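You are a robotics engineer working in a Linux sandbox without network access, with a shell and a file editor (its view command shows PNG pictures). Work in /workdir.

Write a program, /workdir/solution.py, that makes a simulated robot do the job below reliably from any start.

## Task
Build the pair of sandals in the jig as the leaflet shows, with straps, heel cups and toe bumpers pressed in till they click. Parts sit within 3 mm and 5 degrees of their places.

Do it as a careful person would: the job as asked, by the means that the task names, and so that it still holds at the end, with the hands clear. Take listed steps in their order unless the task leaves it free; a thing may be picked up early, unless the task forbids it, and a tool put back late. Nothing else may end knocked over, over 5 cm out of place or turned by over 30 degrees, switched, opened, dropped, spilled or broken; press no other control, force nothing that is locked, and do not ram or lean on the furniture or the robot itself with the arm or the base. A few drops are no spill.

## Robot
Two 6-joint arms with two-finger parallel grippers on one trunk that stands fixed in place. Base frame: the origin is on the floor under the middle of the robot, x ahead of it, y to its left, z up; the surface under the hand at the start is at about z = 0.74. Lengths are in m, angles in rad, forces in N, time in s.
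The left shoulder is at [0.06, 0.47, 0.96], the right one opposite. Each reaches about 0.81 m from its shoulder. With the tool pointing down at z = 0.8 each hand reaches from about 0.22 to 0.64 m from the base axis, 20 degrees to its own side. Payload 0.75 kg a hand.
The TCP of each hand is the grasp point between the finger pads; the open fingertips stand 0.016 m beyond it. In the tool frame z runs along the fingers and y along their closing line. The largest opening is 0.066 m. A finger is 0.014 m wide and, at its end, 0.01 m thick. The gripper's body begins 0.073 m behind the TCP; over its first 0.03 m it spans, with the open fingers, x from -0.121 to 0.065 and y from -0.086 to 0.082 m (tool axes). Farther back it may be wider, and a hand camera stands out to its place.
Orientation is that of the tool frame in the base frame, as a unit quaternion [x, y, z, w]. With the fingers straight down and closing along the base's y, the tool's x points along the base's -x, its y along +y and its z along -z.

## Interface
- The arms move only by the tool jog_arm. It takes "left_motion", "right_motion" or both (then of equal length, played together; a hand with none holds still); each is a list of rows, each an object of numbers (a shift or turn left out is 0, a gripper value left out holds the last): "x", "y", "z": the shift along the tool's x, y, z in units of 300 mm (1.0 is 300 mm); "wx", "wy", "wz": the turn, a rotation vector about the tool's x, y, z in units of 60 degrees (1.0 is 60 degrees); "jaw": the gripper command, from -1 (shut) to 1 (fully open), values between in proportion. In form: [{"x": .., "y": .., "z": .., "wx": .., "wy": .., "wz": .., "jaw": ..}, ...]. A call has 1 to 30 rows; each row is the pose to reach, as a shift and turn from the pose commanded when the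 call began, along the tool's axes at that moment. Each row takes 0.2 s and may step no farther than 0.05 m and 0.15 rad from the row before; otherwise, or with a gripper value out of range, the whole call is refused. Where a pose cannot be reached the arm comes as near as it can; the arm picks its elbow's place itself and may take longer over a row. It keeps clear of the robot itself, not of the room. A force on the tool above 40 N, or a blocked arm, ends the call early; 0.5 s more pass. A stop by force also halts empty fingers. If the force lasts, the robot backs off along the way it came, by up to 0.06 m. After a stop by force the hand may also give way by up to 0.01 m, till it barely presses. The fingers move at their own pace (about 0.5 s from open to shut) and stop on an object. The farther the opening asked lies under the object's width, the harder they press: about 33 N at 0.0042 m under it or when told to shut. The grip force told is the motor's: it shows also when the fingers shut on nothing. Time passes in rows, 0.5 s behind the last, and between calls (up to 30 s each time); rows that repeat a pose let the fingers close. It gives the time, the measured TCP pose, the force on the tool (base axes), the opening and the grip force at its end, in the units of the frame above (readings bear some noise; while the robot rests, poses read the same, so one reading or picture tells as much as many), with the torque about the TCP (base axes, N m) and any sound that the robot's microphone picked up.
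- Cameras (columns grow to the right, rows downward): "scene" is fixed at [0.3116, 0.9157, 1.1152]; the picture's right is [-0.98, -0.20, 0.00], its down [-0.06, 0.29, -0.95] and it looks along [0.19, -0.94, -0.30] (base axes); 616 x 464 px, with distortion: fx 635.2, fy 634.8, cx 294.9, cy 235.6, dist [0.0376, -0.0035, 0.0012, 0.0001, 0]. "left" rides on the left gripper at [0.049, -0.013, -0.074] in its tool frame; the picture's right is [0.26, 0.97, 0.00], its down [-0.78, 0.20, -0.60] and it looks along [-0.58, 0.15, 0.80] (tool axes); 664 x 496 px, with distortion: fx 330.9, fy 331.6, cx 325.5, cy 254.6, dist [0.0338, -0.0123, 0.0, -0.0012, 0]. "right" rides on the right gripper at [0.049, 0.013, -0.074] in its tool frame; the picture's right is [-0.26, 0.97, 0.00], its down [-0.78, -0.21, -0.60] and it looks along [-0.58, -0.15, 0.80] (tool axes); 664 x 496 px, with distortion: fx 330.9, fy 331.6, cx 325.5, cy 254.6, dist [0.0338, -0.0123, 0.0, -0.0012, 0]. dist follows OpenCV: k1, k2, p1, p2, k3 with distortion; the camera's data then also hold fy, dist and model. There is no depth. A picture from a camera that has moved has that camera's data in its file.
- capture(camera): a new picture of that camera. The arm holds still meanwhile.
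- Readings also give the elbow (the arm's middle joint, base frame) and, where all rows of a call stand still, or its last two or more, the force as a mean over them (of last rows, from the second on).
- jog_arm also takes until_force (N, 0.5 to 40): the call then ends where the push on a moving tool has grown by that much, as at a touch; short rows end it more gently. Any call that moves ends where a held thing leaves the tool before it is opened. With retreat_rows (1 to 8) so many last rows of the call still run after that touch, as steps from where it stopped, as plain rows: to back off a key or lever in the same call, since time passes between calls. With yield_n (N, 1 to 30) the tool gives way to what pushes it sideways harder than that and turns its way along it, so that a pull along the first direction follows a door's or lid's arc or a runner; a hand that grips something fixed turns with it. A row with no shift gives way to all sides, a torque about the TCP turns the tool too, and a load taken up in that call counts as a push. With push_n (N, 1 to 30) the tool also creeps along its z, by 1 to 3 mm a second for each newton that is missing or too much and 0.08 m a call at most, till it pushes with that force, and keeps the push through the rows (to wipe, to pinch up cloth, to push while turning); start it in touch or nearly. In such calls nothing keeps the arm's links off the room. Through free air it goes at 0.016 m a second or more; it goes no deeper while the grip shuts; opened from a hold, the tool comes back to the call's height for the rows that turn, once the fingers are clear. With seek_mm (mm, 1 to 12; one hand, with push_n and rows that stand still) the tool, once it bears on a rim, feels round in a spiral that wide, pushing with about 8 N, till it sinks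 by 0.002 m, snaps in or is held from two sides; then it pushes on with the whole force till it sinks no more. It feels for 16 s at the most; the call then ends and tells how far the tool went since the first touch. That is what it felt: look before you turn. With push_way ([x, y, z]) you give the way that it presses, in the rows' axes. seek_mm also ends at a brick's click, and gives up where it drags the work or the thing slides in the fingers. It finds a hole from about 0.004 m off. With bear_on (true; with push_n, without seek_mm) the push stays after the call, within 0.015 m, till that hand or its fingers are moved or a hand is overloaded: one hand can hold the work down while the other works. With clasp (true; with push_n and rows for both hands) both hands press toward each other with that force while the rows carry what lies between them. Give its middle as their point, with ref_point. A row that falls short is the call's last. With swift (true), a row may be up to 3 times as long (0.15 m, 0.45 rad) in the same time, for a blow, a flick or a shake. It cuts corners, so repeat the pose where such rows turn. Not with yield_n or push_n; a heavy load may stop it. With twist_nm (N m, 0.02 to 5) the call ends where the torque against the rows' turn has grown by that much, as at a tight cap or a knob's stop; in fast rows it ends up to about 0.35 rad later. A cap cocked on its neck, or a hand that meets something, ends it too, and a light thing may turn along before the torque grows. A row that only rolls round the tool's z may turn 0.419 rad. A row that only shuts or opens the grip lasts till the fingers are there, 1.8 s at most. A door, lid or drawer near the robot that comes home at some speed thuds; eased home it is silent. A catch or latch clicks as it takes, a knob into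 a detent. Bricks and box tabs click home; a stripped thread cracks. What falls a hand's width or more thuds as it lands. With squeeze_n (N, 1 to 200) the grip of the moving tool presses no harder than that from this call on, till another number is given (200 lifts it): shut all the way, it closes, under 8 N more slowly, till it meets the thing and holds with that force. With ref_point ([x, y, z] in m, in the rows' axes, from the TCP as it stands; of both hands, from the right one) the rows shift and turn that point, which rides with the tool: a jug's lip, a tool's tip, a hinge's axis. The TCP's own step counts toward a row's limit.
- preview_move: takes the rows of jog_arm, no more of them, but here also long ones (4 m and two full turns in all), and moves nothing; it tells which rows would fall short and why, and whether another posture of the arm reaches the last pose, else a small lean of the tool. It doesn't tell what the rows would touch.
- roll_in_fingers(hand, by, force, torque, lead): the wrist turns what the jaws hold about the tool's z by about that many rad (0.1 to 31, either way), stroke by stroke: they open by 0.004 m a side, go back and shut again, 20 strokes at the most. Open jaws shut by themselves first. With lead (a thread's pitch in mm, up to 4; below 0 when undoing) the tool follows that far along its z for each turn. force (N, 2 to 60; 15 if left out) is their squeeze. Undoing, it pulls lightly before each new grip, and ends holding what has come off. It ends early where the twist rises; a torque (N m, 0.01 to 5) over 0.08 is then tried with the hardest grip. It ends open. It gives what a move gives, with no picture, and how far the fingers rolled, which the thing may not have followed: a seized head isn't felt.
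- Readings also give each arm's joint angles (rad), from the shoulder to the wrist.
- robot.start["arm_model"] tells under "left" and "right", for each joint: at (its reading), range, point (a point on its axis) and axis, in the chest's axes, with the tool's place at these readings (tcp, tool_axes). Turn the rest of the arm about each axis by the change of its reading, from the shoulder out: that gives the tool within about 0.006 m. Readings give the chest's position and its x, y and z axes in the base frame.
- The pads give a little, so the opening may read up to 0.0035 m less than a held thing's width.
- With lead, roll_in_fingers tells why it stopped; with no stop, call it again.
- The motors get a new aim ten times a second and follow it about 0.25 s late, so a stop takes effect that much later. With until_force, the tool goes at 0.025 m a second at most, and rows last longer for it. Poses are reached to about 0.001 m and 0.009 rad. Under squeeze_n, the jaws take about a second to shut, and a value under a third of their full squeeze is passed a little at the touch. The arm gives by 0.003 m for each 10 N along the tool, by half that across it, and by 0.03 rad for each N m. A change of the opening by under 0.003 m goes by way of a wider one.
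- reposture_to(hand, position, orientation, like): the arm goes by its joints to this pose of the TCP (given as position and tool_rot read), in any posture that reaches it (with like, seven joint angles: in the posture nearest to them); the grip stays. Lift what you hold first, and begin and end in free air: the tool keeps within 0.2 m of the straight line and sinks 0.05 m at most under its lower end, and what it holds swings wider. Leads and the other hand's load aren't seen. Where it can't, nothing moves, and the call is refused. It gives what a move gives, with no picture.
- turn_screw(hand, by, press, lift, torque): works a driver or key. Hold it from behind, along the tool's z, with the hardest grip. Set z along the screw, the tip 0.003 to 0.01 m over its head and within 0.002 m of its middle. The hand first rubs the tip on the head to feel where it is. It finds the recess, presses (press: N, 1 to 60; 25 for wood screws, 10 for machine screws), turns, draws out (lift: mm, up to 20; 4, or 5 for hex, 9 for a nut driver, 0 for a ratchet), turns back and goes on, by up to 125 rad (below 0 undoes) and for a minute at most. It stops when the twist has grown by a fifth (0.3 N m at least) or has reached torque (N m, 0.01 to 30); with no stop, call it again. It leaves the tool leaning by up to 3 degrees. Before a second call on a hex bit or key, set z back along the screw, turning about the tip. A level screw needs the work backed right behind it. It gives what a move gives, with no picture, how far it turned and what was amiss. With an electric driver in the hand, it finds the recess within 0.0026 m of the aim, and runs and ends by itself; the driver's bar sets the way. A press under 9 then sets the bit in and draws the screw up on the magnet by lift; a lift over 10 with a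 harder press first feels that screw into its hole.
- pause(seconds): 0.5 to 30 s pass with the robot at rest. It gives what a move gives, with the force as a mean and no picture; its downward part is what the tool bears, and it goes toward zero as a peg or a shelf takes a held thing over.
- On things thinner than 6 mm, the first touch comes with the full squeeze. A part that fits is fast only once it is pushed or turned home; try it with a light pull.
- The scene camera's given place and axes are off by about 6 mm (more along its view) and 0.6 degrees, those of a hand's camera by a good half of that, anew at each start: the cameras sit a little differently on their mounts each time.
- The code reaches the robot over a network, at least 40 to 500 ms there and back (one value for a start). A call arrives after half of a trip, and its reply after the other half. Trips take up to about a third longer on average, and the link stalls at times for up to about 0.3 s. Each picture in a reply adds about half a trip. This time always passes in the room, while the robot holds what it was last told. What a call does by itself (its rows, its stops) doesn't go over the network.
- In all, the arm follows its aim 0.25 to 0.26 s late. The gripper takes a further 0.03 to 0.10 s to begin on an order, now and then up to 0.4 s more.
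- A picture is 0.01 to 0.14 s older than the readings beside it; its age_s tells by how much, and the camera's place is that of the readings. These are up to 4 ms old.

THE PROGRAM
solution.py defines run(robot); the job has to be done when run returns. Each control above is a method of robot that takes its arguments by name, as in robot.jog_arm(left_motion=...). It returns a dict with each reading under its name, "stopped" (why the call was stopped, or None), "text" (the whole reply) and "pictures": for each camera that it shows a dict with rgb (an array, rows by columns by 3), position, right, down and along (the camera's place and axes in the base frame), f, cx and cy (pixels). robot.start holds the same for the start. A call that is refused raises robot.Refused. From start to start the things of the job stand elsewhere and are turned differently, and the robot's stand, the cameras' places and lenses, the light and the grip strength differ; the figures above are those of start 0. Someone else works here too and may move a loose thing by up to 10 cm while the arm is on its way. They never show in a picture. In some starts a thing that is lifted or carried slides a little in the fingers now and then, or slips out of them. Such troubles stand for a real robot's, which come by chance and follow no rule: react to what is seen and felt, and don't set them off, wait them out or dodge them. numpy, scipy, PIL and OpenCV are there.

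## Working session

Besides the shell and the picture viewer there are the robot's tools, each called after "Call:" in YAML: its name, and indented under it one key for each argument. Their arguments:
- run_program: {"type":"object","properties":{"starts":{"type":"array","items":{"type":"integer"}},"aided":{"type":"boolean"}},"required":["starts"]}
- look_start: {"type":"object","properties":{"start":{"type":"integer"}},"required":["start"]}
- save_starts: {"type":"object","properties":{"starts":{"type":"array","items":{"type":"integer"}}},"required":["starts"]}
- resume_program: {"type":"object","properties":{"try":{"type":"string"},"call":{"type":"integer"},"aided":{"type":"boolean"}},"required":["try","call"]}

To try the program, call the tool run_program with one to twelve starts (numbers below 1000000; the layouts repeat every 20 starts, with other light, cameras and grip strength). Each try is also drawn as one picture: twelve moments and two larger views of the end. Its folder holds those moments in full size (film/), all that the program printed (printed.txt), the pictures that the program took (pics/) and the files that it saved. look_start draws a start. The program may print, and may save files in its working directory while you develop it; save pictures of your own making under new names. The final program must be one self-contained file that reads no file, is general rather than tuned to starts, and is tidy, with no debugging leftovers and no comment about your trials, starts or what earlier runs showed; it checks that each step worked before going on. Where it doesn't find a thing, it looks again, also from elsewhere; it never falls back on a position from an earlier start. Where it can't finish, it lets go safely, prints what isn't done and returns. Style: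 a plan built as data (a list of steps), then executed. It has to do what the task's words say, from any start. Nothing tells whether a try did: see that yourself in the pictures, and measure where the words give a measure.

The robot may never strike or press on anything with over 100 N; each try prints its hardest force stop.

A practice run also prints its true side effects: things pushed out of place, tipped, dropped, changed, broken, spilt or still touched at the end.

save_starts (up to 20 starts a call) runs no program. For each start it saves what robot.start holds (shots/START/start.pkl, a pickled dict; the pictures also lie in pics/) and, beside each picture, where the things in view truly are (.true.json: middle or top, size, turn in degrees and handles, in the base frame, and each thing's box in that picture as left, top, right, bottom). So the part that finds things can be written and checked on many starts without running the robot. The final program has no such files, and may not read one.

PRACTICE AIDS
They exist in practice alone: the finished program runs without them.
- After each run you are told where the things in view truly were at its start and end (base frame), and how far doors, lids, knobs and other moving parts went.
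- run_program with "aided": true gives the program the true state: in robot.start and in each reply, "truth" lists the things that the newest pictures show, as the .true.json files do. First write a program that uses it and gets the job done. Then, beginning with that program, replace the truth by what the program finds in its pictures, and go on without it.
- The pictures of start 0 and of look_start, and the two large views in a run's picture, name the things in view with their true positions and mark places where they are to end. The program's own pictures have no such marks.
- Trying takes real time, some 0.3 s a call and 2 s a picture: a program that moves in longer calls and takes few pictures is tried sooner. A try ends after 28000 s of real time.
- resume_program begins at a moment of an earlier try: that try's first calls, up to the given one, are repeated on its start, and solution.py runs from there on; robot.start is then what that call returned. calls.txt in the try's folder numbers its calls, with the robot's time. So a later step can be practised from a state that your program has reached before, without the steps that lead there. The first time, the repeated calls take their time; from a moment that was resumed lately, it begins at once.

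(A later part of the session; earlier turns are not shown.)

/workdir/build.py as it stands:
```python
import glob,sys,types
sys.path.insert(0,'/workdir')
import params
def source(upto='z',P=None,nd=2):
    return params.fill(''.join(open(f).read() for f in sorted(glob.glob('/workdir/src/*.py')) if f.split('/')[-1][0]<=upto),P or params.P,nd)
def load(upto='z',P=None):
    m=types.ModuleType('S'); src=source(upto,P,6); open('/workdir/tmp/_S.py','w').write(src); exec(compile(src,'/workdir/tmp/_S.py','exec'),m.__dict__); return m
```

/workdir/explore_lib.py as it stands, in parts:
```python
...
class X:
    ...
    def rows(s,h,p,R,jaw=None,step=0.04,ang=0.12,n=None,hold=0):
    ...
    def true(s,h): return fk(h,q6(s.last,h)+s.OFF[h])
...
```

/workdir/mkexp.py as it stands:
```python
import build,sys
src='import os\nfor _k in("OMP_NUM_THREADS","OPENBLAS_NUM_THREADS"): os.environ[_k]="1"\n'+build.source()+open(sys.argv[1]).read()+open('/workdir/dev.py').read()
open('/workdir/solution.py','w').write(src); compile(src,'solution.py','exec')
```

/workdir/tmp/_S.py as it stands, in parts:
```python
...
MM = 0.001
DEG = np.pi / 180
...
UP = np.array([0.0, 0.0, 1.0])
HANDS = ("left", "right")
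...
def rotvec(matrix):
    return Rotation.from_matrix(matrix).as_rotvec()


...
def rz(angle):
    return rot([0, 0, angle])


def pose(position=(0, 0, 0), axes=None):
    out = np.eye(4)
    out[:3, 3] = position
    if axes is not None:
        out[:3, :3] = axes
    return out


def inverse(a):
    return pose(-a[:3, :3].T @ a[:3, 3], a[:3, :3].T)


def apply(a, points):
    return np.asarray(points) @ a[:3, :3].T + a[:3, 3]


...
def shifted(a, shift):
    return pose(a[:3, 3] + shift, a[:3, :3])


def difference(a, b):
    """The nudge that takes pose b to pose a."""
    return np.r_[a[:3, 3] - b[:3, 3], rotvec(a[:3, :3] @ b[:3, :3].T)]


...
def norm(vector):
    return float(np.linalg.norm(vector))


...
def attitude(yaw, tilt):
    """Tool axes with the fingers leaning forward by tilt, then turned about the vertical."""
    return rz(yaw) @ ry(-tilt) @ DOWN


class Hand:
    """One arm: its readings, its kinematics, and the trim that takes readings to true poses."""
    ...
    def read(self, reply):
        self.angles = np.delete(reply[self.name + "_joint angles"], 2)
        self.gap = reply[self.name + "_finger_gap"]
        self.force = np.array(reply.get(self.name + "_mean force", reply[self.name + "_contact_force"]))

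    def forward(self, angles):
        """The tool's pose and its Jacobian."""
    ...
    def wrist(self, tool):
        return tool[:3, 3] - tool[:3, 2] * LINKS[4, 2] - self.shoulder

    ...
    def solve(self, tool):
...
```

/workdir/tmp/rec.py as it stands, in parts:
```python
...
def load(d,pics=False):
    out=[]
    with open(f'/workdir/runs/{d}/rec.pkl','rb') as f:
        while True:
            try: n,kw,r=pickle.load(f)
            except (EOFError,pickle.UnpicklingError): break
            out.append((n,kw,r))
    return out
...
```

```bash
cd /workdir; export OMP_NUM_THREADS=1; head -12 runs/008_start1/calls.txt | cut -c1-250; python - <<'EOF'
import sys; sys.path[:0]=['/workdir/tmp','/workdir']
import numpy as np,pickle,rec
np.set_printoptions(suppress=True,precision=1,linewidth=200)
R=rec.load('008_start1')
print([(i,round(R[i][2]['time']-R[i-1][2]['time']-.2*len(R[i][1]['left_motion']),1)) for i in range(6,len(R)) if R[i][0]=='jog_arm' and R[i][2]['time']-R[i-1][2]['time']-.2*len(R[i][1]['left_motion'])>0.95])
q6=lambda r,h: np.delete(np.array(r[h+'_joint angles']),2)
for s in (1,2):
  L=pickle.load(open(f'runs/006_start{s}/log.pkl','rb'))
  ex=np.array([b[2]['time']-a[2]['time']-.2*len(b[1]['left']) for a,b in zip(L,L[1:])]); print(ex)
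  for k in range(1,30):
    t,Q,r=L[k]; print(k,t,round(ex[k-1],1),*[np.round((q6(r,h)-Q[h][-1])*1e3) for h in('left','right')],r['left_contact_force'],r['right_contact_force'])
EOF
```

```text
1 1.9 s reposture_to
2 3.5 s reposture_to
3 6.2 s pause
4 9.0 s pause
5 11.7 s pause
6 13.8 s jog_arm
7 15.0 s jog_arm
8 16.1 s jog_arm
9 17.3 s jog_arm
10 18.2 s jog_arm
11 19.2 s jog_arm
12 20.1 s jog_arm
[(6, 1.7), (27, 1.5), (47, 1.5)]
[0.7 0.8 1.7 0.8 0.7 0.8 0.7 0.8 0.8 1.7 1.6 0.7 0.8 0.7 0.8 0.8 0.7 0.7 0.8 0.7 0.8 0.8 1.5 0.7 0.8 0.8 0.7 0.8 0.7 1.5 0.8 0.7 0.9 0.7 0.8 0.7 0.8 0.7 0.8 0.8 0.7 0.7 0.8 0.8 0.7 0.8 0.7 0.8 0.7
 0.8 0.7 0.8 0.8 0.7 0.8 0.8 0.7 0.8 0.8 0.7 0.8 0.8 0.7 0.8 0.8 0.8 0.7 0.8 0.7 0.8 0.8 0.8 0.7 0.8 0.8]
1 plain 0.7 [  2.  -4. -16.   8.  11.  -9.] [ -4.  -2.  -5.  13.   5. -12.] [1.9, -0.3, 0.9] [-1.2, -0.1, 1.0]
2 still 0.8 [  2.  -3. -14.   8.  11.  -9.] [ -4.  -2.  -5.  13.   5. -12.] [1.8, -0.4, 0.6] [-1.0, -0.2, 1.0]
3 plain 1.7 [ 3. -2.  3.  6. 11. -1.] [  0.  -3. -13.  14.  19. -17.] [-3.9, 3.2, 0.8] [-3.3, -3.1, 0.4]
4 still 0.8 [ 3. -2.  3.  6. 11. -1.] [ -1.  -3. -13.  16.  20. -17.] [-2.8, 3.6, 0.0] [-2.7, -3.1, -0.4]
5 plain 0.7 [-4. -5. -3.  8.  3. -4.] [ -3.  10. -13.  22.  17. -24.] [-0.6, 0.4, 1.2] [-0.3, 0.1, -2.2]
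6 still 0.8 [-4. -5. -3.  8.  3. -4.] [ -3.   9. -15.  22.  18. -24.] [0.4, 2.0, 1.7] [-0.5, 0.1, -1.8]
7 plain 0.7 [  1.  -3. -13.   8.   5. -13.] [ -6.  -0. -20.  12.  17. -21.] [2.7, -1.8, 1.4] [-0.7, -0.9, -0.1]
8 still 0.8 [  1.  -3. -13.   8.   5. -13.] [ -6.  -0. -20.  12.  18. -21.] [1.3, -1.9, 0.5] [-0.3, -0.8, 0.6]
9 plain 0.8 [-3. -8. -6.  6.  1. -2.] [ -2.   3. -22.  15.  26. -15.] [-0.6, -0.2, 1.0] [-1.4, -0.5, 0.3]
10 still 1.7 [ -1.  -8. -13.  10.  22.  -2.] [ -2.   3. -23.  15.  26. -15.] [-4.9, 3.8, 0.9] [-1.9, -1.4, 0.7]
11 plain 1.6 [  4.  18. -30.  12.  25.  -8.] [ -2.  -6. -25.  15.  21. -23.] [3.0, -3.8, -1.6] [-1.5, -2.2, 1.1]
12 still 0.7 [  4.  18. -30.  12.  25.  -8.] [ -2.  -6. -25.  15.  21. -23.] [2.5, -3.1, -1.4] [-1.0, -1.8, 1.0]
13 plain 0.8 [ -1.  12. -29.  19.  31. -19.] [  4.  -7. -20.  15.  23. -10.] [1.9, -1.0, -0.8] [-1.9, -1.2, 2.0]
14 still 0.7 [ -1.  10. -29.  19.  31. -19.] [  4.  -7. -20.  15.  23. -10.] [2.1, -1.8, -1.5] [-3.0, -2.3, 1.6]
15 plain 0.8 [  5.  -2. -20.  16.  30. -20.] [  5.  -2. -19.  20.  24. -25.] [-3.4, 2.4, 0.4] [-3.0, -2.7, 1.0]
16 still 0.8 [  5.  -2. -20.  16.  30. -20.] [  3.  -2. -19.  20.  24. -25.] [-2.3, 1.9, 0.1] [-2.7, -2.8, 0.2]
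17 plain 0.7 [  1.  11. -18.  10.  29. -13.] [  1.  20. -31.  16.  21. -20.] [-1.4, 1.9, -1.0] [3.1, 4.2, -1.4]
18 still 0.7 [  1.  11. -20.  10.  29. -13.] [  1.  20. -31.  16.  21. -20.] [-2.0, 2.4, -2.2] [4.3, 5.0, -2.4]
19 plain 0.8 [  3.   1. -31.  15.  27.  -9.] [ -3.  15. -32.  11.  24. -15.] [0.8, -1.6, 0.2] [4.6, 4.1, -2.2]
20 still 0.7 [  3.   1. -31.  15.  27.  -9.] [ -1.  15. -30.  11.  24. -15.] [0.7, -0.5, 0.3] [3.7, 3.5, -1.8]
21 plain 0.8 [ -3.  -6. -33.  21.  28.  -8.] [  5.   4. -19.  16.  31. -19.] [0.9, -1.1, 1.1] [-1.0, -2.6, -0.5]
22 still 0.8 [ -3.  -4. -33.  21.  28.  -8.] [  5.   4. -21.  18.  30. -19.] [0.0, -1.8, 0.7] [-2.2, -2.0, -0.9]
23 plain 1.5 [  2.  -8. -30.  13.  24. -14.] [  3.  -6. -29.  13.  22. -20.] [0.7, -0.3, 0.4] [1.4, 1.2, 1.3]
24 still 0.7 [  2.  -8. -30.  13.  24. -14.] [  2.  -6. -28.  14.  22. -20.] [1.2, -1.5, 1.3] [0.5, 1.5, 1.2]
25 plain 0.8 [  2.  11. -21.  13.  35. -14.] [ -7.   6. -14.  24.  20. -23.] [-1.1, 1.9, -2.0] [-1.5, -1.4, -1.3]
26 still 0.8 [  2.  11. -21.  13.  35. -14.] [ -7.   6. -15.  23.  20. -23.] [-1.9, 1.6, -1.4] [-1.5, -1.5, -1.0]
27 plain 0.7 [  3.   8. -29.  16.  21.  -7.] [ -5.  10. -31.  16.  25. -23.] [0.5, -2.2, -0.5] [2.7, 2.4, -0.1]
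28 still 0.8 [  3.   8. -29.  16.  21.  -7.] [ -5.  10. -31.  16.  25. -23.] [0.8, -1.3, -0.5] [2.6, 1.5, -0.5]
29 plain 0.7 [  1.  -3. -33.   6.  28. -15.] [ -7.   9.  -9.  14.  21. -23.] [0.7, -0.4, 0.9] [-0.3, -0.9, -0.3]
[0.6 0.7 1.7 0.7 0.7 0.6 0.7 1.8 0.7 0.7 0.8 1.6 0.7 0.7 0.7 0.7 0.7 0.6 0.7 0.7 0.7 0.7 0.7 0.7 0.6 0.7 0.7 0.7 0.7 0.7 1.7 0.6 0.8 0.7 0.6 0.7 0.7 0.7 0.7 0.7 0.7 0.7 0.7 0.7 0.6 0.7 0.7 0.7 0.7
 0.7 0.7 0.7 0.7 0.7 0.7 0.7 0.7 0.8 0.7 0.7 0.7 0.7 0.7 0.7 0.7 0.7 0.8 0.7 0.7 0.7 0.7 0.7 0.7 0.7 0.7]
1 plain 0.6 [ -0.  -4. -12.   9.   9. -13.] [-8. -5. -3. 10.  3. -7.] [1.8, 0.0, 1.7] [-0.8, -1.6, 1.3]
2 still 0.7 [ -0.  -4. -12.   9.   9. -13.] [-8. -3. -3. 10.  3. -7.] [-0.3, -0.6, 2.1] [-0.5, -0.9, 1.0]
3 plain 1.7 [ 3. -2. -4. 12.  9. -5.] [ -1.  -3.  -9.  14.  12. -19.] [-3.2, 3.8, 1.1] [-3.2, -2.3, -0.4]
4 still 0.7 [ 3. -2. -4. 12.  9. -5.] [ -1.  -3. -11.  14.  12. -19.] [-3.5, 2.7, 0.2] [-3.1, -2.4, 0.8]
5 plain 0.7 [ -5.  -1. -11.  12.   8. -11.] [  1.  10. -15.  17.  13. -24.] [-1.6, 1.1, 1.1] [0.6, 0.2, -2.0]
6 still 0.6 [ -5.  -1. -11.  12.   8. -11.] [ -1.  10. -15.  17.  13. -24.] [-1.4, 1.6, 1.3] [0.0, -0.2, -1.3]
7 plain 0.7 [  5.   1. -16.   5.   8.  -6.] [-10.  -0. -20.  17.  13. -30.] [0.3, 0.1, 0.8] [0.3, -1.0, 0.7]
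8 still 1.8 [ -1.   1. -18.  15.  26. -13.] [-10.  -0. -20.  17.  13. -30.] [-3.5, 1.9, -0.3] [0.9, -0.5, -0.3]
9 plain 0.7 [ -7. -12. -15.  15.  19. -12.] [  2.   4. -22.   6.  14.  -8.] [-3.1, 2.7, 0.9] [0.7, 1.7, 0.2]
10 still 0.7 [ -7. -12. -15.  15.  19. -12.] [  2.   4. -20.   6.  14.  -8.] [-2.4, 2.6, 0.8] [0.1, 0.7, 0.4]
11 plain 0.8 [ -3.  16. -30.  17.  25. -21.] [-11.  -4. -18.  14.  11. -21.] [2.1, -2.9, -2.2] [-1.4, -1.8, 0.6]
12 still 1.6 [ -3.  15. -28.  17.  25. -21.] [ -2.  -4. -18.  14.  18. -19.] [2.6, -3.3, -0.9] [-1.5, -1.1, 0.5]
13 plain 0.7 [-12.   9. -27.  19.  24. -26.] [ 13.  -7. -13.  10.  24.  -3.] [3.9, -3.3, -0.7] [-4.2, -3.3, 0.8]
14 still 0.7 [-12.   9. -27.  19.  24. -26.] [ 13.  -7. -15.  10.  24.  -4.] [3.2, -2.7, -0.4] [-3.0, -3.0, 1.2]
15 plain 0.7 [ -4.  -5. -15.  19.  25. -30.] [ 14.  -2. -20.  12.  28. -20.] [-2.3, 3.6, -0.1] [-2.4, -2.2, 0.3]
16 still 0.7 [ -6.  -5. -15.  19.  25. -30.] [ 12.  -2. -20.  12.  28. -20.] [-0.8, 1.2, 0.8] [-2.4, -2.2, 1.5]
17 plain 0.7 [-11.   8. -20.  20.  29. -22.] [ 10.  27. -33.  14.  25. -13.] [-1.5, 1.3, -1.1] [4.3, 4.1, -2.4]
18 still 0.6 [-11.   8. -22.  20.  29. -22.] [ 10.  25. -33.  14.  25. -13.] [-1.7, 2.3, -1.0] [2.7, 3.4, -1.3]
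19 plain 0.7 [ -2.  -2. -29.  11.  20. -18.] [  3.  20. -28.  10.  22. -14.] [0.2, -0.2, 1.6] [2.9, 2.6, -1.2]
20 still 0.7 [ -2.  -2. -29.  11.  20. -18.] [  3.  20. -28.  10.  22. -14.] [-0.8, -0.3, 0.9] [2.7, 1.9, -2.0]
21 plain 0.7 [-11.  -6. -33.  18.  26. -19.] [ 12.   7. -16.  13.  23.  -4.] [0.7, -0.7, 1.4] [-2.8, -1.7, -0.5]
22 still 0.7 [-11.  -6. -31.  16.  26. -19.] [ 12.   7. -18.  13.  23.  -5.] [0.5, 0.0, 1.6] [-3.2, -2.5, -0.8]
23 plain 0.7 [ -6.  -8. -30.  17.  24. -28.] [ 12.  -3. -26.   9.  18.  -6.] [-1.1, 1.1, -0.3] [0.3, 1.5, 0.7]
24 still 0.7 [ -6.  -8. -30.  17.  24. -28.] [ 12.  -3. -26.  11.  20.  -6.] [-0.2, 1.1, 1.6] [-1.2, 0.2, 0.9]
25 plain 0.6 [ -8.  11. -19.  24.  29. -28.] [ -2.  11. -24.  21.  27. -13.] [-1.1, 0.7, -1.2] [-1.0, -2.2, 0.1]
26 still 0.7 [-10.  11. -21.  24.  29. -28.] [ -2.   9. -24.  21.  24. -13.] [-1.8, 0.7, -0.9] [-0.2, 0.6, -0.3]
27 plain 0.7 [ -9.   8. -29.  30.  21. -33.] [  2.  15. -30.  12.  21. -13.] [1.3, -2.2, -0.7] [2.9, 3.0, -1.8]
28 still 0.7 [ -9.   8. -29.  28.  21. -33.] [  2.  15. -30.  12.  21. -13.] [1.6, -1.6, -1.2] [2.6, 2.4, -1.6]
29 plain 0.7 [-15.  -3. -30.  15.  23. -30.] [ -0.  12. -28.  18.  33. -25.] [1.4, -0.9, 1.0] [-1.4, -1.8, -1.6]
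```

```bash
cd /workdir; cat > tmp/exp2.py <<'EOF'

def run(robot):
    H={n:Hand(robot,n) for n in HANDS}
    base={'left':pose([0.40,0.16,0.86],attitude(0,10*DEG)),'right':pose([0.42,-0.20,0.84],attitude(0,10*DEG))}
    rng=np.random.default_rng(1); T=[0]
    def send(tag,C,**o):
        a={}
        for n in C:
            h=H[n]; rows=[]
            for c in C[n]:
                st=inverse(h.command)@c
                rows.append(dict(zip(("x","y","z","wx","wy","wz"),map(float,np.r_[st[:3,3]/.3,rotvec(st[:3,:3])/(60*DEG)]))))
            a[n+'_motion']=rows; h.command=C[n][-1]
        r=robot.jog_arm(**a,**o); show(tag,r,len(rows),list(C))
    def show(tag,r,k=0,names=HANDS):
        s=f"{tag:8s} {r['time']-T[0]-.2*k:4.1f}"; T[0]=r['time']
        for n in names:
            h=H[n]; h.read(r)
            s+=f" | {n[0]} d{np.round(difference(h.forward(h.angles)[0],h.command)[:3]/MM,1)} e{np.round((h.angles-h.solve(h.command))/MM)} F{h.force}"
        print(s,r['stopped'] or '', 'REACH' if 'out of reach' in r['text'] else '')
    def reset():
        for n,h in H.items():
            r=robot.reposture_to(hand=n,position=list(base[n][:3,3]+[0,0,.01]),orientation=list(Rotation.from_matrix(base[n][:3,:3]).as_quat())); h.command=shifted(base[n],UP*.01)
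        show('rep',r)
    for tag,o in (('until',dict(until_force=35)),('swift',dict(swift=True)),('twist',dict(twist_nm=4)),('plain',{}),('again',{})):
        reset()
        for k in range(22):
            for n in H:
                send(tag,{n:[shifted(base[n],rng.normal(size=3)*[1.5,1.5,3]*MM+UP*(.008-k*.0005))]},**o)
EOF
python mkexp.py tmp/exp2.py
```

```text
(no output)
```

Call:
run_program:
  starts: [1]
  aided: true

```text
start 1: the program ran to its end; ended at 231 s after 230 calls; force stops 0; side effects: none; picture: runs/009_start1/film.png
truly, at the start (base frame, m): left outsole middle [0.469, 0.135, 0.746], turned 1.0 degrees; left footbed middle [0.428, 0.257, 0.746], turned 8.0 degrees; heel cushion middle [0.356, 0.366, 0.75], turned 2.0 degrees; ball cushion middle [0.415, 0.388, 0.75], turned 22.0 degrees; shank middle [0.585, 0.354, 0.747], turned -19.0 degrees; right outsole middle [0.451, -0.249, 0.746], turned 2.0 degrees; right footbed middle [0.438, -0.359, 0.746], turned 10.0 degrees; heel cushion middle [0.386, -0.485, 0.75], turned -12.0 degrees; ball cushion middle [0.437, -0.47, 0.75], turned 3.0 degrees; shank middle [0.557, -0.475, 0.747], turned 11.0 degrees; heel cup middle [0.64, -0.007, 0.77], turned 0.0 degrees; toe bumper middle [0.64, 0.076, 0.762], turned 0.0 degrees; instep strap middle [0.64, 0.159, 0.777], turned 0.0 degrees; middle strap middle [0.64, 0.242, 0.772], turned 0.0 degrees; toe strap middle [0.64, 0.325, 0.768], turned 0.0 degrees; heel cup middle [0.64, -0.093, 0.77], turned 0.0 degrees
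truly, at the end (base frame, m): left outsole middle [0.469, 0.135, 0.746], turned 1.0 degrees; left footbed middle [0.428, 0.257, 0.746], turned 8.0 degrees; heel cushion middle [0.356, 0.366, 0.75], turned 2.0 degrees; ball cushion middle [0.415, 0.388, 0.75], turned 22.0 degrees; shank middle [0.585, 0.354, 0.747], turned -19.0 degrees; right outsole middle [0.451, -0.249, 0.746], turned 2.0 degrees; right footbed middle [0.438, -0.359, 0.746], turned 10.0 degrees; heel cushion middle [0.386, -0.485, 0.75], turned -12.0 degrees; ball cushion middle [0.437, -0.47, 0.75], turned 3.0 degrees; shank middle [0.557, -0.475, 0.747], turned 11.0 degrees; heel cup middle [0.64, -0.007, 0.77], turned 0.0 degrees; toe bumper middle [0.64, 0.076, 0.762], turned 0.0 degrees; instep strap middle [0.64, 0.159, 0.777], turned 0.0 degrees; middle strap middle [0.64, 0.242, 0.772], turned 0.0 degrees; toe strap middle [0.64, 0.325, 0.768], turned 0.0 degrees; heel cup middle [0.64, -0.093, 0.77], turned 0.0 degrees
 -6.] F[ 0.5 -0.2  1.7]  
again     0.7 | l d[ 3.   2.4 -4.2] e[ -9.  21. -22.   6.  24. -18.] F[ 1.  -0.5  0.4]  
again     0.8 | r d[-0.7  0.4 -3.4] e[  1.  17. -17.   5.  23.  -7.] F[0.2 0.3 0.4]  
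again     0.7 | l d[-0.9  0.1 -1.9] e[ -0.  12. -15.   7.  24.  -9.] F[-0.4  0.5  1.7]  
again     0.8 | r d[0.2 4.3 3.2] e[  7.   6. -24.   5.  27.  -5.] F[-0.1  0.6  2.6]  
again     0.8 | l d[ 2.8 -0.8  2.3] e[ -4.   8. -24.   7.  25. -16.] F[ 1.6 -0.6  1.5]  
again     0.7 | r d[ 0.8  2.4 -1.7] e[  2.  16. -23.   5.  22.  -9.] F[ 1.1  1.8 -0.2]  
again     0.8 | l d[ 0.8  3.  -6.1] e[ -7.  21. -14.   5.  21. -15.] F[ 0.3 -0.2 -0.9]  
again     0.7 | r d[-2.2  0.8 -0.9] e[  4.   8. -12.   4.  24.  -6.] F[-2.2 -2.4  0.2]  
again     0.7 | l d[ -2.2   3.3 -12.8] e[-2. 33. -9.  4. 19. -7.] F[-0.7 -1.1 -2.7]  
again     0.8 | r d[ -4.1  -2.4 -11.1] e[ 2. 29. -9.  1. 22. -3.] F[ 0.6 -0.3 -2.1]  
again     0.9 | l d[-0.7  1.5 -2. ] e[ -3.  10. -11.   7.  22. -12.] F[-0.3 -0.6  1.3]  
again     1.5 | r d[-0.2  0.2  0.2] e[  0.   8. -16.   5.  25.  -7.] F[-1.2 -0.1  1.9]  
again     0.8 | l d[-2.2  4.9 -6.3] e[ -5.  14.  -1.   6.  20. -12.] F[-2.5  2.4 -0.8]  
again     0.7 | r d[-3.7  2.4 -5.9] e[ 10.  21. -14.   1.  22.   4.] F[-0.7 -0.4 -0.9]  
again     0.8 | l d[ -3.7   2.7 -10.1] e[ 1. 24. -5.  4. 19. -6.] F[-1.3  0.6 -2. ]  
again     0.7 | r d[-2.   3.  -1.1] e[  8.  12. -19.   4.  27.  -1.] F[0.2 1.3 0. ]  
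again     0.7 | l d[ 1.5  0.7 -2.7] e[ -5.  18. -22.   7.  25. -14.] F[ 2.2 -2.4  0.3]  
again     0.8 | r d[-4.3  0.2 -2. ] e[ 6.  6. -5.  3. 23.  0.] F[-3.8 -3.7 -0.4]  
again     0.8 | l d[ 0.8 -1.1  0.3] e[ -1.  11. -22.   6.  25. -12.] F[ 1.  -1.8  0.9]  
again     0.7 | r d[ 0.6  1.9 -0.6] e[  2.  14. -24.   6.  27.  -8.] F[2.1 0.5 0.8]  
again     0.8 | l d[-1.2  4.7 -7.2] e[ -6.  17.  -5.   4.  19. -13.] F[-2.8  2.7 -0.2]  
again     0.7 | r d[-1.5  1.5 -5.2] e[  4.  21. -18.   4.  21.  -3.] F[ 0.7  0.7 -0.2]  
again     0.8 | l d[-0.4  0.7 -1.8] e[ -1.  13. -16.   5.  26. -11.] F[ 0.8 -0.3  1.3]  
again     0.7 | r d[-1.   3.6 -1.9] e[  7.  18. -25.   6.  29.  -4.] F[2.3 1.5 0.4]  
again     0.8 | l d[ 0.5  0.8 -4. ] e[ -3.  18. -17.   5.  20. -12.] F[-0.6  0.5 -0.6]  
again     0.9 | r d[-4.6  0.3 -6.1] e[  7.  19. -10.   5.  25.  -4.] F[-1.5 -1.7 -0.5]  
again     0.7 | l d[1.2 2.  0.1] e[ -6.   6. -13.   7.  22. -16.] F[-0.2  0.5  1.2]  
again     0.7 | r d[-3.  -1.5 -1.7] e[  1.   7.  -9.   5.  28. -10.] F[-2.9 -2.8  1.2]  
real 140 cpu 2
```

```bash
cd /workdir; python - <<'EOF'
import re
L=[re.sub(r' +',' ',l).replace('[ ','[').replace('. ',' ').replace('.]',']') for l in open('runs/009_start1/printed.txt').read().split('\n')]
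for l in L:
    if '| r' in l : print(l[:130])
print([l[:12] for l in L if '| l' in l and float(l.split()[1])>1.1])
EOF
```

```text
rep 3.3 | l d[-1.7 -0.9 -4.3] e[3 11 -3 3 3 5] F[0 -0.9 1.5] | r d[-2.2 1.2 -3 ] e[2 7 -2 9 3 -0] F[1.1 0.7 1.5] 
until 0.7 | r d[-1.2 -1.2 -3.9] e[-3 8 1 9 2 -7] F[1.9 0 1 ] 
until 1.7 | r d[-3.8 -2.6 -4.3] e[-1 7 3 8 13 -9] F[-3.6 -2.3 0.3] 
until 0.7 | r d[-3.4 -2.6 -3.3] e[-0 7 -2 5 21 -10] F[-2.3 -1.5 1.6] 
until 0.7 | r d[-2.7 -5.1 -6.5] e[-6 13 1 5 16 -14] F[-3.3 -2.7 -0.2] 
until 0.8 | r d[-0.9 -2 -3 ] e[-3 11 -9 6 20 -11] F[-0.2 -1.5 0.2] 
until 0.8 | r d[-3.2 -2.8 -4.3] e[-1 9 -0 4 17 -6] F[-3.1 -2.7 0.7] 
until 0.8 | r d[0.5 0.5 -1.2] e[-1 11 -16 7 19 -10] F[0.9 0.4 1.6] 
until 0.8 | r d[0.2 -1.6 -1.3] e[-5 8 -10 7 18 -13] F[-1.9 -0.9 0.8] 
until 1.6 | r d[0 -0.2 -1.6] e[-2 10 -13 6 18 -11] F[-0.9 -0.3 1 ] 
until 1.6 | r d[-2 0.7 -2.4] e[4 13 -15 5 26 -3] F[0.2 0.9 -0.9] 
until 0.8 | r d[-0.4 -1.5 -1.4] e[-3 11 -15 6 28 -11] F[0.8 -0.8 0.4] 
until 0.8 | r d[-2.6 -3.2 -1.4] e[-2 4 -4 6 24 -9] F[-2.1 -1.8 1.3] 
until 0.8 | r d[-1.6 -0.2 2 ] e[1 1 -12 6 29 -6] F[-1.3 -1.2 0.8] 
until 0.7 | r d[-0.4 1.7 1.2] e[3 7 -20 4 28 -4] F[0.6 1.5 1 ] 
until 0.8 | r d[-1.7 -3.9 -3.6] e[-5 11 -8 5 26 -10] F[-2.4 -0.7 -0.6] 
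until 0.9 | r d[1.2 -2.7 2.4] e[-7 1 -13 7 27 -17] F[0.5 -1.2 1.9] 
until 0.9 | r d[-2.2 -2.6 -6.8] e[-1 20 -11 3 24 -6] F[1 -0.1 -1.6] 
until 1.6 | r d[0.4 0.4 1.2] e[-0 6 -18 6 26 -9] F[-0.5 -0.1 1.5] 
until 0.8 | r d[-1.4 -2.8 -5.7] e[-3 18 -10 3 22 -8] F[-1.3 -1.2 -1 ] 
until 0.7 | r d[-1.6 -1.2 -4.6] e[0 17 -13 3 24 -5] F[1.3 0.8 -1 ] 
until 0.9 | r d[-0.6 -5.4 -2 ] e[-9 6 -5 6 24 -17] F[-2.8 -2.8 1.1] 
until 0.8 | r d[1.1 -1 -6.1] e[-4 25 -21 5 22 -11] F[3.8 2.7 -0.2] 
rep 2.0 | l d[-1.7 5 -13.7] e[-6 35 -10 5 23 -6] F[-0.5 0.4 -3 ] | r d[-3.1 -4.8 -13.1] e[-4 32 -7 2 20 -4] F[-0.4 0.8 -2.5] 
swift 0.8 | r d[-0.1 -2.6 -8 ] e[-5 27 -17 5 24 -9] F[2.1 2.5 -1.2] 
swift 0.8 | r d[-3.2 -2.9 -8.1] e[-0 21 -7 2 22 -4] F[-2.1 -0.9 -0.8] 
swift 0.8 | r d[-0.1 -2 -3.7] e[-4 16 -16 5 26 -10] F[0.1 0.2 0.5] 
swift 0.8 | r d[0.9 -2 -9.5] e[-5 32 -19 2 19 -8] F[3.2 2.3 -1.4] 
swift 0.8 | r d[0.1 -3.3 -2.9] e[-6 12 -12 4 24 -12] F[1 -0.2 0.9] 
swift 0.8 | r d[-1.1 -5.2 -3.8] e[-8 9 -3 4 20 -13] F[-3.4 -3 -0.2] 
swift 0.8 | r d[0.5 -1.4 -2.6] e[-3 15 -17 4 25 -9] F[1.2 1.1 0.6] 
swift 0.8 | r d[2.2 -2.7 -5.5] e[-8 23 -19 4 20 -13] F[2.6 0.4 -1.4] 
swift 0.8 | r d[-3.8 -2.8 -2 ] e[0 5 -3 4 26 -6] F[-4.3 -2.7 0.7] 
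swift 0.7 | r d[-0.2 -1.3 -8.2] e[-2 29 -20 3 24 -7] F[3.2 2.1 -2.1] 
swift 0.7 | r d[1.8 -2.9 -5.5] e[-8 24 -21 6 27 -15] F[3.3 2.8 -0.8] 
swift 0.7 | r d[-3.1 -0.9 -6.1] e[3 18 -9 3 22 -2] F[-0.4 -0.3 -0.2] 
swift 0.8 | r d[-2.4 -0.6 -3.1] e[2 13 -12 4 26 -4] F[-1.1 -0.4 1 ] 
swift 0.7 | r d[2.4 -0.6 -0.5] e[-6 13 -23 7 26 -15] F[1.8 1.6 1.3] 
swift 0.8 | r d[-0.3 -2.1 -6.4] e[-4 22 -14 5 20 -10] F[0.8 -0.4 -1.3] 
swift 0.8 | r d[1.2 0 -4.7] e[-2 23 -22 5 23 -10] F[2.6 4.2 -0.1] 
swift 0.8 | r d[1 -0.4 1.8] e[-3 5 -18 6 28 -14] F[0.4 0.5 1.9] 
swift 0.8 | r d[0.4 0.1 -0.4] e[-1 9 -16 5 22 -11] F[-0.1 -0.2 0.4] 
swift 1.5 | r d[-0.3 -0.6 -1.6] e[-1 12 -16 6 26 -10] F[0.1 -0.9 0.4] 
swift 0.7 | r d[-3.7 2.1 -3.2] e[9 14 -13 3 24 2] F[-0.3 -0.1 -0.5] 
swift 0.8 | r d[-2.5 2.9 -3.1] e[9 17 -19 4 27 1] F[2.8 2.4 -0.1] 
swift 0.7 | r d[-1.8 3.5 0.8] e[8 9 -21 4 30 3] F[1.5 1.6 -0.2] 
rep 2.0 | l d[-3.8 4.8 -14.6] e[-2 32 -1 3 16 -2] F[-0.7 -0.2 -2.6] | r d[-5.8 -3.7 -11.5] e[2 26 -3 2 24 2] F[-0.1 0.2 -3.3] 
twist 0.8 | r d[-4.2 -3.5 -6.1] e[-0 16 -5 4 28 -3] F[-0.9 -1 -1 ] 
twist 0.8 | r d[-6.4 1 -3.8] e[11 10 -5 2 26 4] F[-3.2 -1.6 -0.4] 
twist 0.7 | r d[-1.6 -1.6 -3.6] e[-1 14 -13 4 26 -7] F[0.9 -0.2 0.2] 
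twist 0.8 | r d[-0.7 -0.1 -2.3] e[1 14 -18 4 27 -7] F[2.1 1.8 0.3] 
twist 0.7 | r d[-3.1 -1.4 -6.9] e[2 20 -9 2 23 -3] F[1.3 0.1 -1.8] 
twist 0.8 | r d[-2.8 -2.8 -2.6] e[-1 9 -7 4 28 -8] F[-1 -0.9 -0.5] 
twist 0.8 | r d[-0.3 0.2 -2.6] e[0 16 -20 5 28 -8] F[3.3 2.7 -0.7] 
twist 0.8 | r d[-4.9 -1.2 -8 ] e[5 21 -7 2 24 1] F[0.8 0.3 -2.4] 
twist 0.8 | r d[-1.6 2.1 -2.9] e[6 18 -22 4 30 -2] F[1.7 2.8 0.4] 
twist 0.7 | r d[-1.7 0.8 -2.6] e[3 16 -19 5 30 -6] F[2.1 1.8 0.1] 
twist 0.8 | r d[-3.1 -0.5 -6.1] e[3 20 -12 4 24 -4] F[-0.1 -0.8 -1.7] 
twist 0.8 | r d[-0.9 -1.8 -2.7] e[-3 14 -16 6 30 -10] F[0.6 0.1 0 ] 
twist 0.8 | r d[-3.3 1.4 -4 ] e[7 16 -14 4 25 0] F[1.5 0.1 -0.7] 
twist 0.8 | r d[-2.9 0.7 0.8] e[4 3 -11 6 27 -5] F[-2.1 -1.3 1.6] 
twist 0.7 | r d[0.4 -1.1 -2.8] e[-3 15 -17 5 24 -10] F[1.7 0.4 -0.3] 
twist 1.5 | r d[0.5 0.3 0.6] e[-1 8 -18 5 25 -9] F[-1.4 -0.8 0.9] 
twist 0.8 | r d[-2.7 -0.6 -4.2] e[3 15 -11 3 24 -2] F[-2.2 -1.6 0.3] 
twist 0.8 | r d[-2.3 -1.9 -1.8] e[-1 8 -9 6 26 -10] F[-3.4 -3 1 ] 
twist 0.8 | r d[-0.6 -0.8 -9.6] e[-1 32 -20 4 22 -7] F[1.6 2.1 -1.7] 
twist 0.8 | r d[-4.8 -0.1 -8.1] e[7 22 -8 2 21 2] F[-0.7 -0.1 -2.9] 
twist 0.8 | r d[-2.7 0.6 -2.2] e[4 11 -12 5 25 -4] F[-1.8 -0.1 1.6] 
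twist 0.8 | r d[-0.5 1.9 -0.2] e[3 11 -20 6 27 -8] F[0.8 1.2 0.5] 
rep 2.0 | l d[-1.4 5.2 -12.8] e[-6 32 -8 3 21 -6] F[0.1 -0.2 -2.7] | r d[-5.1 -2.4 -12.2] e[3 30 -7 2 22 2] F[-1.1 -0.3 -1.3] 
plain 0.8 | r d[-4.4 -0.4 -8.4] e[6 25 -12 3 27 -0] F[-0.6 -1 -0.9] 
plain 0.8 | r d[-4 -3.9 -10 ] e[-1 24 -4 3 21 -6] F[-2.2 -1.1 -0.7] 
plain 0.8 | r d[-3.1 0.4 -5.9] e[5 22 -17 3 29 -1] F[0 0.1 -1.3] 
plain 0.8 | r d[-0.6 -2.5 -6.7] e[-4 23 -15 4 23 -10] F[0.6 0.7 -1.7] 
plain 0.8 | r d[-2.6 -1.6 -4.8] e[1 16 -12 4 27 -6] F[0.3 0.8 -1 ] 
plain 0.8 | r d[-2 -3.1 -3.8] e[-3 12 -8 5 26 -10] F[-1.6 -1.4 0.2] 
plain 0.8 | r d[-0.1 -1.5 -4.9] e[-3 20 -17 5 25 -10] F[1.3 2.1 0.1] 
plain 0.8 | r d[-1.6 -2.5 -8.5] e[-2 25 -12 4 21 -10] F[-0.1 0.3 -1.8] 
plain 0.7 | r d[-3 -2.5 -9.9] e[-0 27 -9 2 21 -6] F[-0.2 -0.1 -1.3] 
plain 0.7 | r d[-0.2 2 -2.6] e[3 19 -24 5 28 -7] F[2.5 2.4 -0.2] 
plain 0.7 | r d[-3.4 -2.2 -2.1] e[1 5 -3 4 22 -9] F[-3.3 -3.3 -0.1] 
plain 0.9 | r d[-0.5 1.6 -0.9] e[3 12 -20 5 26 -6] F[0.2 0.1 1.6] 
plain 0.8 | r d[1.4 1.7 1.9] e[0 8 -23 6 26 -12] F[0.3 -0.2 0.9] 
plain 0.7 | r d[-1.5 -0.2 -0.8] e[1 7 -10 4 21 -9] F[-2.5 -2.2 1 ] 
plain 0.7 | r d[-2 -3.7 -2.7] e[-4 7 -5 4 23 -11] F[-3.1 -2.5 0.9] 
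plain 0.8 | r d[-0.6 1.7 -4.1] e[4 21 -22 4 26 -4] F[2.2 3.1 -0.3] 
plain 0.7 | r d[-0.1 0.2 0.8] e[-0 6 -16 6 26 -10] F[-0.6 -0.6 1.2] 
plain 0.7 | r d[-2.7 0.6 -1.9] e[5 9 -9 3 21 2] F[-1.6 0.2 1.8] 
plain 0.7 | r d[-2 -3.9 -5.7] e[-4 15 -6 3 21 -7] F[-1.8 -1.5 -0.1] 
plain 0.7 | r d[1.6 -1 -4 ] e[-4 21 -23 5 26 -8] F[3.3 2.3 -0.3] 
plain 0.8 | r d[-1.6 -2.7 -6.3] e[-3 19 -10 4 22 -12] F[0.1 0.8 -1.1] 
plain 0.8 | r d[-2.8 -2.1 -8.4] e[0 24 -11 3 23 -5] F[-0.1 0 -1.8] 
rep 1.9 | l d[-1.9 5.7 -13.3] e[-6 32 -6 3 21 -8] F[-1.3 0.3 -2.4] | r d[-5.2 -2.5 -13.1] e[3 32 -7 2 22 2] F[-0.2 0.6 -3 ] 
again 0.7 | r d[-3.5 -1.5 -10.6] e[3 31 -15 3 27 1] F[2.4 2.1 -1.6] 
again 0.7 | r d[-4.8 -2.4 -7.8] e[3 18 -3 1 22 2] F[-2 0.2 -1.5] 
again 0.7 | r d[-2.5 0.5 -7.2] e[4 25 -17 4 25 0] F[2.8 2.5 -0.6] 
again 0.7 | r d[-2.4 3.1 -2.4] e[8 16 -20 5 27 1] F[2.2 1.4 0 ] 
again 0.7 | r d[-3.5 -0.7 -4.7] e[3 14 -8 5 23 -2] F[-1.6 -0.5 0.1] 
again 0.7 | r d[-3.2 -1.4 -6.1] e[1 18 -9 5 23 -3] F[-0.2 -0.2 -0.8] 
again 0.7 | r d[-2 2 1.5] e[6 5 -16 5 28 -3] F[-0.5 -0.1 2.1] 
again 0.8 | r d[0 2.9 1.5] e[4 8 -22 6 26 -6] F[0.5 -0.2 1.7] 
again 0.8 | r d[-0.7 0.4 -3.4] e[1 17 -17 5 23 -7] F[0.2 0.3 0.4] 
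again 0.8 | r d[0.2 4.3 3.2] e[7 6 -24 5 27 -5] F[-0.1 0.6 2.6] 
again 0.7 | r d[0.8 2.4 -1.7] e[2 16 -23 5 22 -9] F[1.1 1.8 -0.2] 
again 0.7 | r d[-2.2 0.8 -0.9] e[4 8 -12 4 24 -6] F[-2.2 -2.4 0.2] 
again 0.8 | r d[-4.1 -2.4 -11.1] e[2 29 -9 1 22 -3] F[0.6 -0.3 -2.1] 
again 1.5 | r d[-0.2 0.2 0.2] e[0 8 -16 5 25 -7] F[-1.2 -0.1 1.9] 
again 0.7 | r d[-3.7 2.4 -5.9] e[10 21 -14 1 22 4] F[-0.7 -0.4 -0.9] 
again 0.7 | r d[-2 3 -1.1] e[8 12 -19 4 27 -1] F[0.2 1.3 0 ] 
again 0.8 | r d[-4.3 0.2 -2 ] e[6 6 -5 3 23 0] F[-3.8 -3.7 -0.4] 
again 0.7 | r d[0.6 1.9 -0.6] e[2 14 -24 6 27 -8] F[2.1 0.5 0.8] 
again 0.7 | r d[-1.5 1.5 -5.2] e[4 21 -18 4 21 -3] F[0.7 0.7 -0.2] 
again 0.7 | r d[-1 3.6 -1.9] e[7 18 -25 6 29 -4] F[2.3 1.5 0.4] 
again 0.9 | r d[-4.6 0.3 -6.1] e[7 19 -10 5 25 -4] F[-1.5 -1.7 -0.5] 
again 0.7 | r d[-3 -1.5 -1.7] e[1 7 -9 5 28 -10] F[-2.9 -2.8 1.2] 
['rep 3.3 | l ', 'until 1.8 | ', 'rep 2.0 | l ', 'swift 1.5 | ', 'swift 1.5 | ', 'rep 2.0 | l ', 'twist 1.5 | ', 'rep 2.0 | l ', 'rep 1.9 | l ']
```

```bash
cd /workdir
export OMP_NUM_THREADS=1; python - <<'EOF'
import sys; sys.path[:0]=['/workdir/tmp','/workdir']
import numpy as np,build,rec,pickle
S=build.load(); MM,DEG=S.MM,S.DEG
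np.set_printoptions(suppress=True,precision=2,linewidth=200)
class Rb: start=rec.load('008_start1')[0][2]
H={n:S.Hand(Rb,n) for n in S.HANDS}
S.REACH=0.6058
def table(name,p,yaws,tilts,pad=(3,0,12),skew=0):
    h=H[name]; print(name,p,'tilts',tilts)
    for y in yaws:
        row=[]
        for t in tilts:
            A=S.attitude(y*DEG,t*DEG); T=S.pose(np.array(p)+S.rz(y*DEG)@[skew*np.sin(abs(y)*DEG),0,0],A)@S.pose(-np.array(pad)*MM)
            w=np.linalg.norm(h.wrist(T)); q=h.solve(T)
            row.append(f"{q[1]:.2f}/{w*1e3:.0f}/{S.apply(T,[.065,0,-.073])[2]*1e3:.0f}")
        print(y,*row)
table('right',[.6465,-.007,.789],[0,8,12,16,20,30,38],[45,50,54,58,62,66,70])
table('right',[.6465,-.007,.789],[8,12,16,20,30,38],[45,50,54,58,62,66,70],skew=.0197)
table('right',[.6465,-.093,.789],[0,8],[25,30,35,40,45,50])
table('left',[.634,.076,.774],[0,-8,-16],[30,35,40,45,50,55])
table('left',[.547,.005,.780],[0,-8,-16],[20,25,30,35,40,45,50])
table('left',[.515,.008,.780],[0,-8],[10,15,20,25,30,35,40,45])
table('left',[.64,.159,.776],[0,-8],[10,15,20,25,30,35,40,45])
import glob,json
for s in range(20):
    t=json.load(open(glob.glob(f'shots/{s}/pics/*scene*.true.json')[0])); t=t if isinstance(t,list) else t.get('things',t)
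    print(s,[x['centre'] for x in t if x['name']=='heel cup'],[ (x['name'],x['centre'],x.get('yaw')) for x in t if 'jig' in x['name'] or 'leaf' in x['name']])
EOF
```

```text
right [0.6465, -0.007, 0.789] tilts [45, 50, 54, 58, 62, 66, 70]
0 1.38/638/805 1.40/630/796 1.42/625/789 1.44/620/781 1.46/616/774 1.49/614/767 1.51/612/760
8 1.38/625/805 1.41/615/796 1.42/609/789 1.37/603/781 1.33/598/774 1.32/595/767 1.33/593/760
12 1.38/619/805 1.41/609/796 1.33/602/789 1.28/596/781 1.27/591/774 1.27/587/767 1.27/584/760
16 1.38/614/805 1.33/603/796 1.26/596/789 1.24/589/781 1.22/584/774 1.22/580/767 1.23/577/760
20 1.38/609/805 1.27/598/796 1.22/590/789 1.20/584/781 1.19/578/774 1.19/574/767 1.20/571/760
30 1.29/602/805 1.20/590/796 1.17/582/789 1.15/574/781 1.15/568/774 1.15/564/767 1.16/560/760
38 1.27/600/805 1.19/588/796 1.16/579/789 1.14/572/781 1.13/566/774 1.14/561/767 1.15/558/760
right [0.6465, -0.007, 0.789] tilts [45, 50, 54, 58, 62, 66, 70]
8 1.38/627/805 1.40/617/796 1.42/611/789 1.41/605/781 1.36/601/774 1.34/597/767 1.34/595/760
12 1.38/622/805 1.41/612/796 1.39/605/789 1.32/599/781 1.29/594/774 1.29/590/767 1.29/588/760
16 1.38/618/805 1.41/608/796 1.31/600/789 1.27/594/781 1.25/589/774 1.25/585/767 1.26/582/760
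20 1.38/615/805 1.35/604/796 1.27/597/789 1.24/590/781 1.23/584/774 1.22/580/767 1.23/577/760
30 1.38/612/805 1.29/600/796 1.23/591/789 1.20/584/781 1.19/578/774 1.19/573/767 1.20/570/760
38 1.38/612/805 1.29/600/796 1.23/592/789 1.20/584/781 1.19/578/774 1.19/573/767 1.20/570/760
right [0.6465, -0.093, 0.789] tilts [25, 30, 35, 40, 45, 50]
0 1.32/626/840 1.33/613/832 1.24/601/823 1.15/589/814 1.11/579/805 1.09/570/796
8 1.32/620/840 1.30/605/832 1.15/591/823 1.09/578/814 1.05/567/805 1.03/557/796
left [0.634, 0.076, 0.774] tilts [30, 35, 40, 45, 50, 55]
0 1.35/614/817 1.28/602/808 1.19/591/799 1.15/582/790 1.13/573/781 1.12/567/772
-8 1.34/606/817 1.18/592/808 1.12/580/799 1.09/569/790 1.07/559/781 1.06/551/772
-16 1.23/599/817 1.13/585/808 1.08/571/799 1.04/559/790 1.03/549/781 1.02/540/772
left [0.547, 0.005, 0.78] tilts [20, 25, 30, 35, 40, 45, 50]
0 1.32/625/839 1.33/614/831 1.27/603/823 1.18/593/814 1.13/584/805 1.11/576/796 1.10/570/787
-8 1.32/618/839 1.30/605/831 1.16/593/823 1.10/581/814 1.06/570/805 1.04/561/796 1.03/553/787
-16 1.32/613/839 1.19/598/831 1.10/584/823 1.04/571/814 1.01/559/805 0.99/548/796 0.98/538/787
left [0.515, 0.008, 0.78] tilts [10, 15, 20, 25, 30, 35, 40, 45]
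0 1.31/626/853 1.31/614/846 1.23/602/839 1.13/591/831 1.08/581/823 1.05/571/814 1.03/563/805 1.02/556/796
-8 1.31/623/853 1.31/609/846 1.15/595/839 1.07/582/831 1.02/570/823 0.99/559/814 0.97/549/805 0.96/540/796
left [0.64, 0.159, 0.776] tilts [10, 15, 20, 25, 30, 35, 40, 45]
0 1.31/629/849 1.32/613/842 1.19/598/835 1.09/583/827 1.03/569/819 0.99/556/810 0.96/544/801 0.95/534/792
-8 1.31/627/849 1.32/610/842 1.15/594/835 1.05/578/827 0.99/562/819 0.95/548/810 0.93/535/801 0.91/523/792
0 [[0.64, -0.007, 0.77], [0.64, -0.093, 0.77]] []
1 [[0.64, -0.007, 0.77], [0.64, -0.093, 0.77]] []
2 [[0.64, -0.007, 0.77], [0.64, -0.093, 0.77]] []
3 [[0.64, -0.007, 0.77], [0.64, -0.093, 0.77]] []
4 [[0.64, -0.007, 0.77], [0.64, -0.093, 0.77]] []
5 [[0.64, -0.007, 0.77], [0.64, -0.093, 0.77]] []
6 [[0.64, -0.007, 0.77], [0.64, -0.093, 0.77]] []
7 [[0.64, -0.007, 0.77], [0.64, -0.093, 0.77]] []
8 [[0.64, -0.007, 0.77], [0.64, -0.093, 0.77]] []
9 [[0.64, -0.007, 0.77], [0.64, -0.093, 0.77]] []
10 [[0.64, -0.007, 0.77], [0.64, -0.093, 0.77]] []
11 [[0.64, -0.007, 0.77], [0.64, -0.093, 0.77]] []
12 [[0.64, -0.007, 0.77], [0.64, -0.093, 0.77]] []
13 [[0.64, -0.007, 0.77], [0.64, -0.093, 0.77]] []
14 [[0.64, -0.007, 0.77], [0.64, -0.093, 0.77]] []
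15 [[0.64, -0.007, 0.77], [0.64, -0.093, 0.77]] []
16 [[0.64, -0.007, 0.77], [0.64, -0.093, 0.77]] []
17 [[0.64, -0.007, 0.77], [0.64, -0.093, 0.77]] []
18 [[0.64, -0.007, 0.77], [0.64, -0.093, 0.77]] []
19 [[0.64, -0.007, 0.77], [0.64, -0.093, 0.77]] []
```

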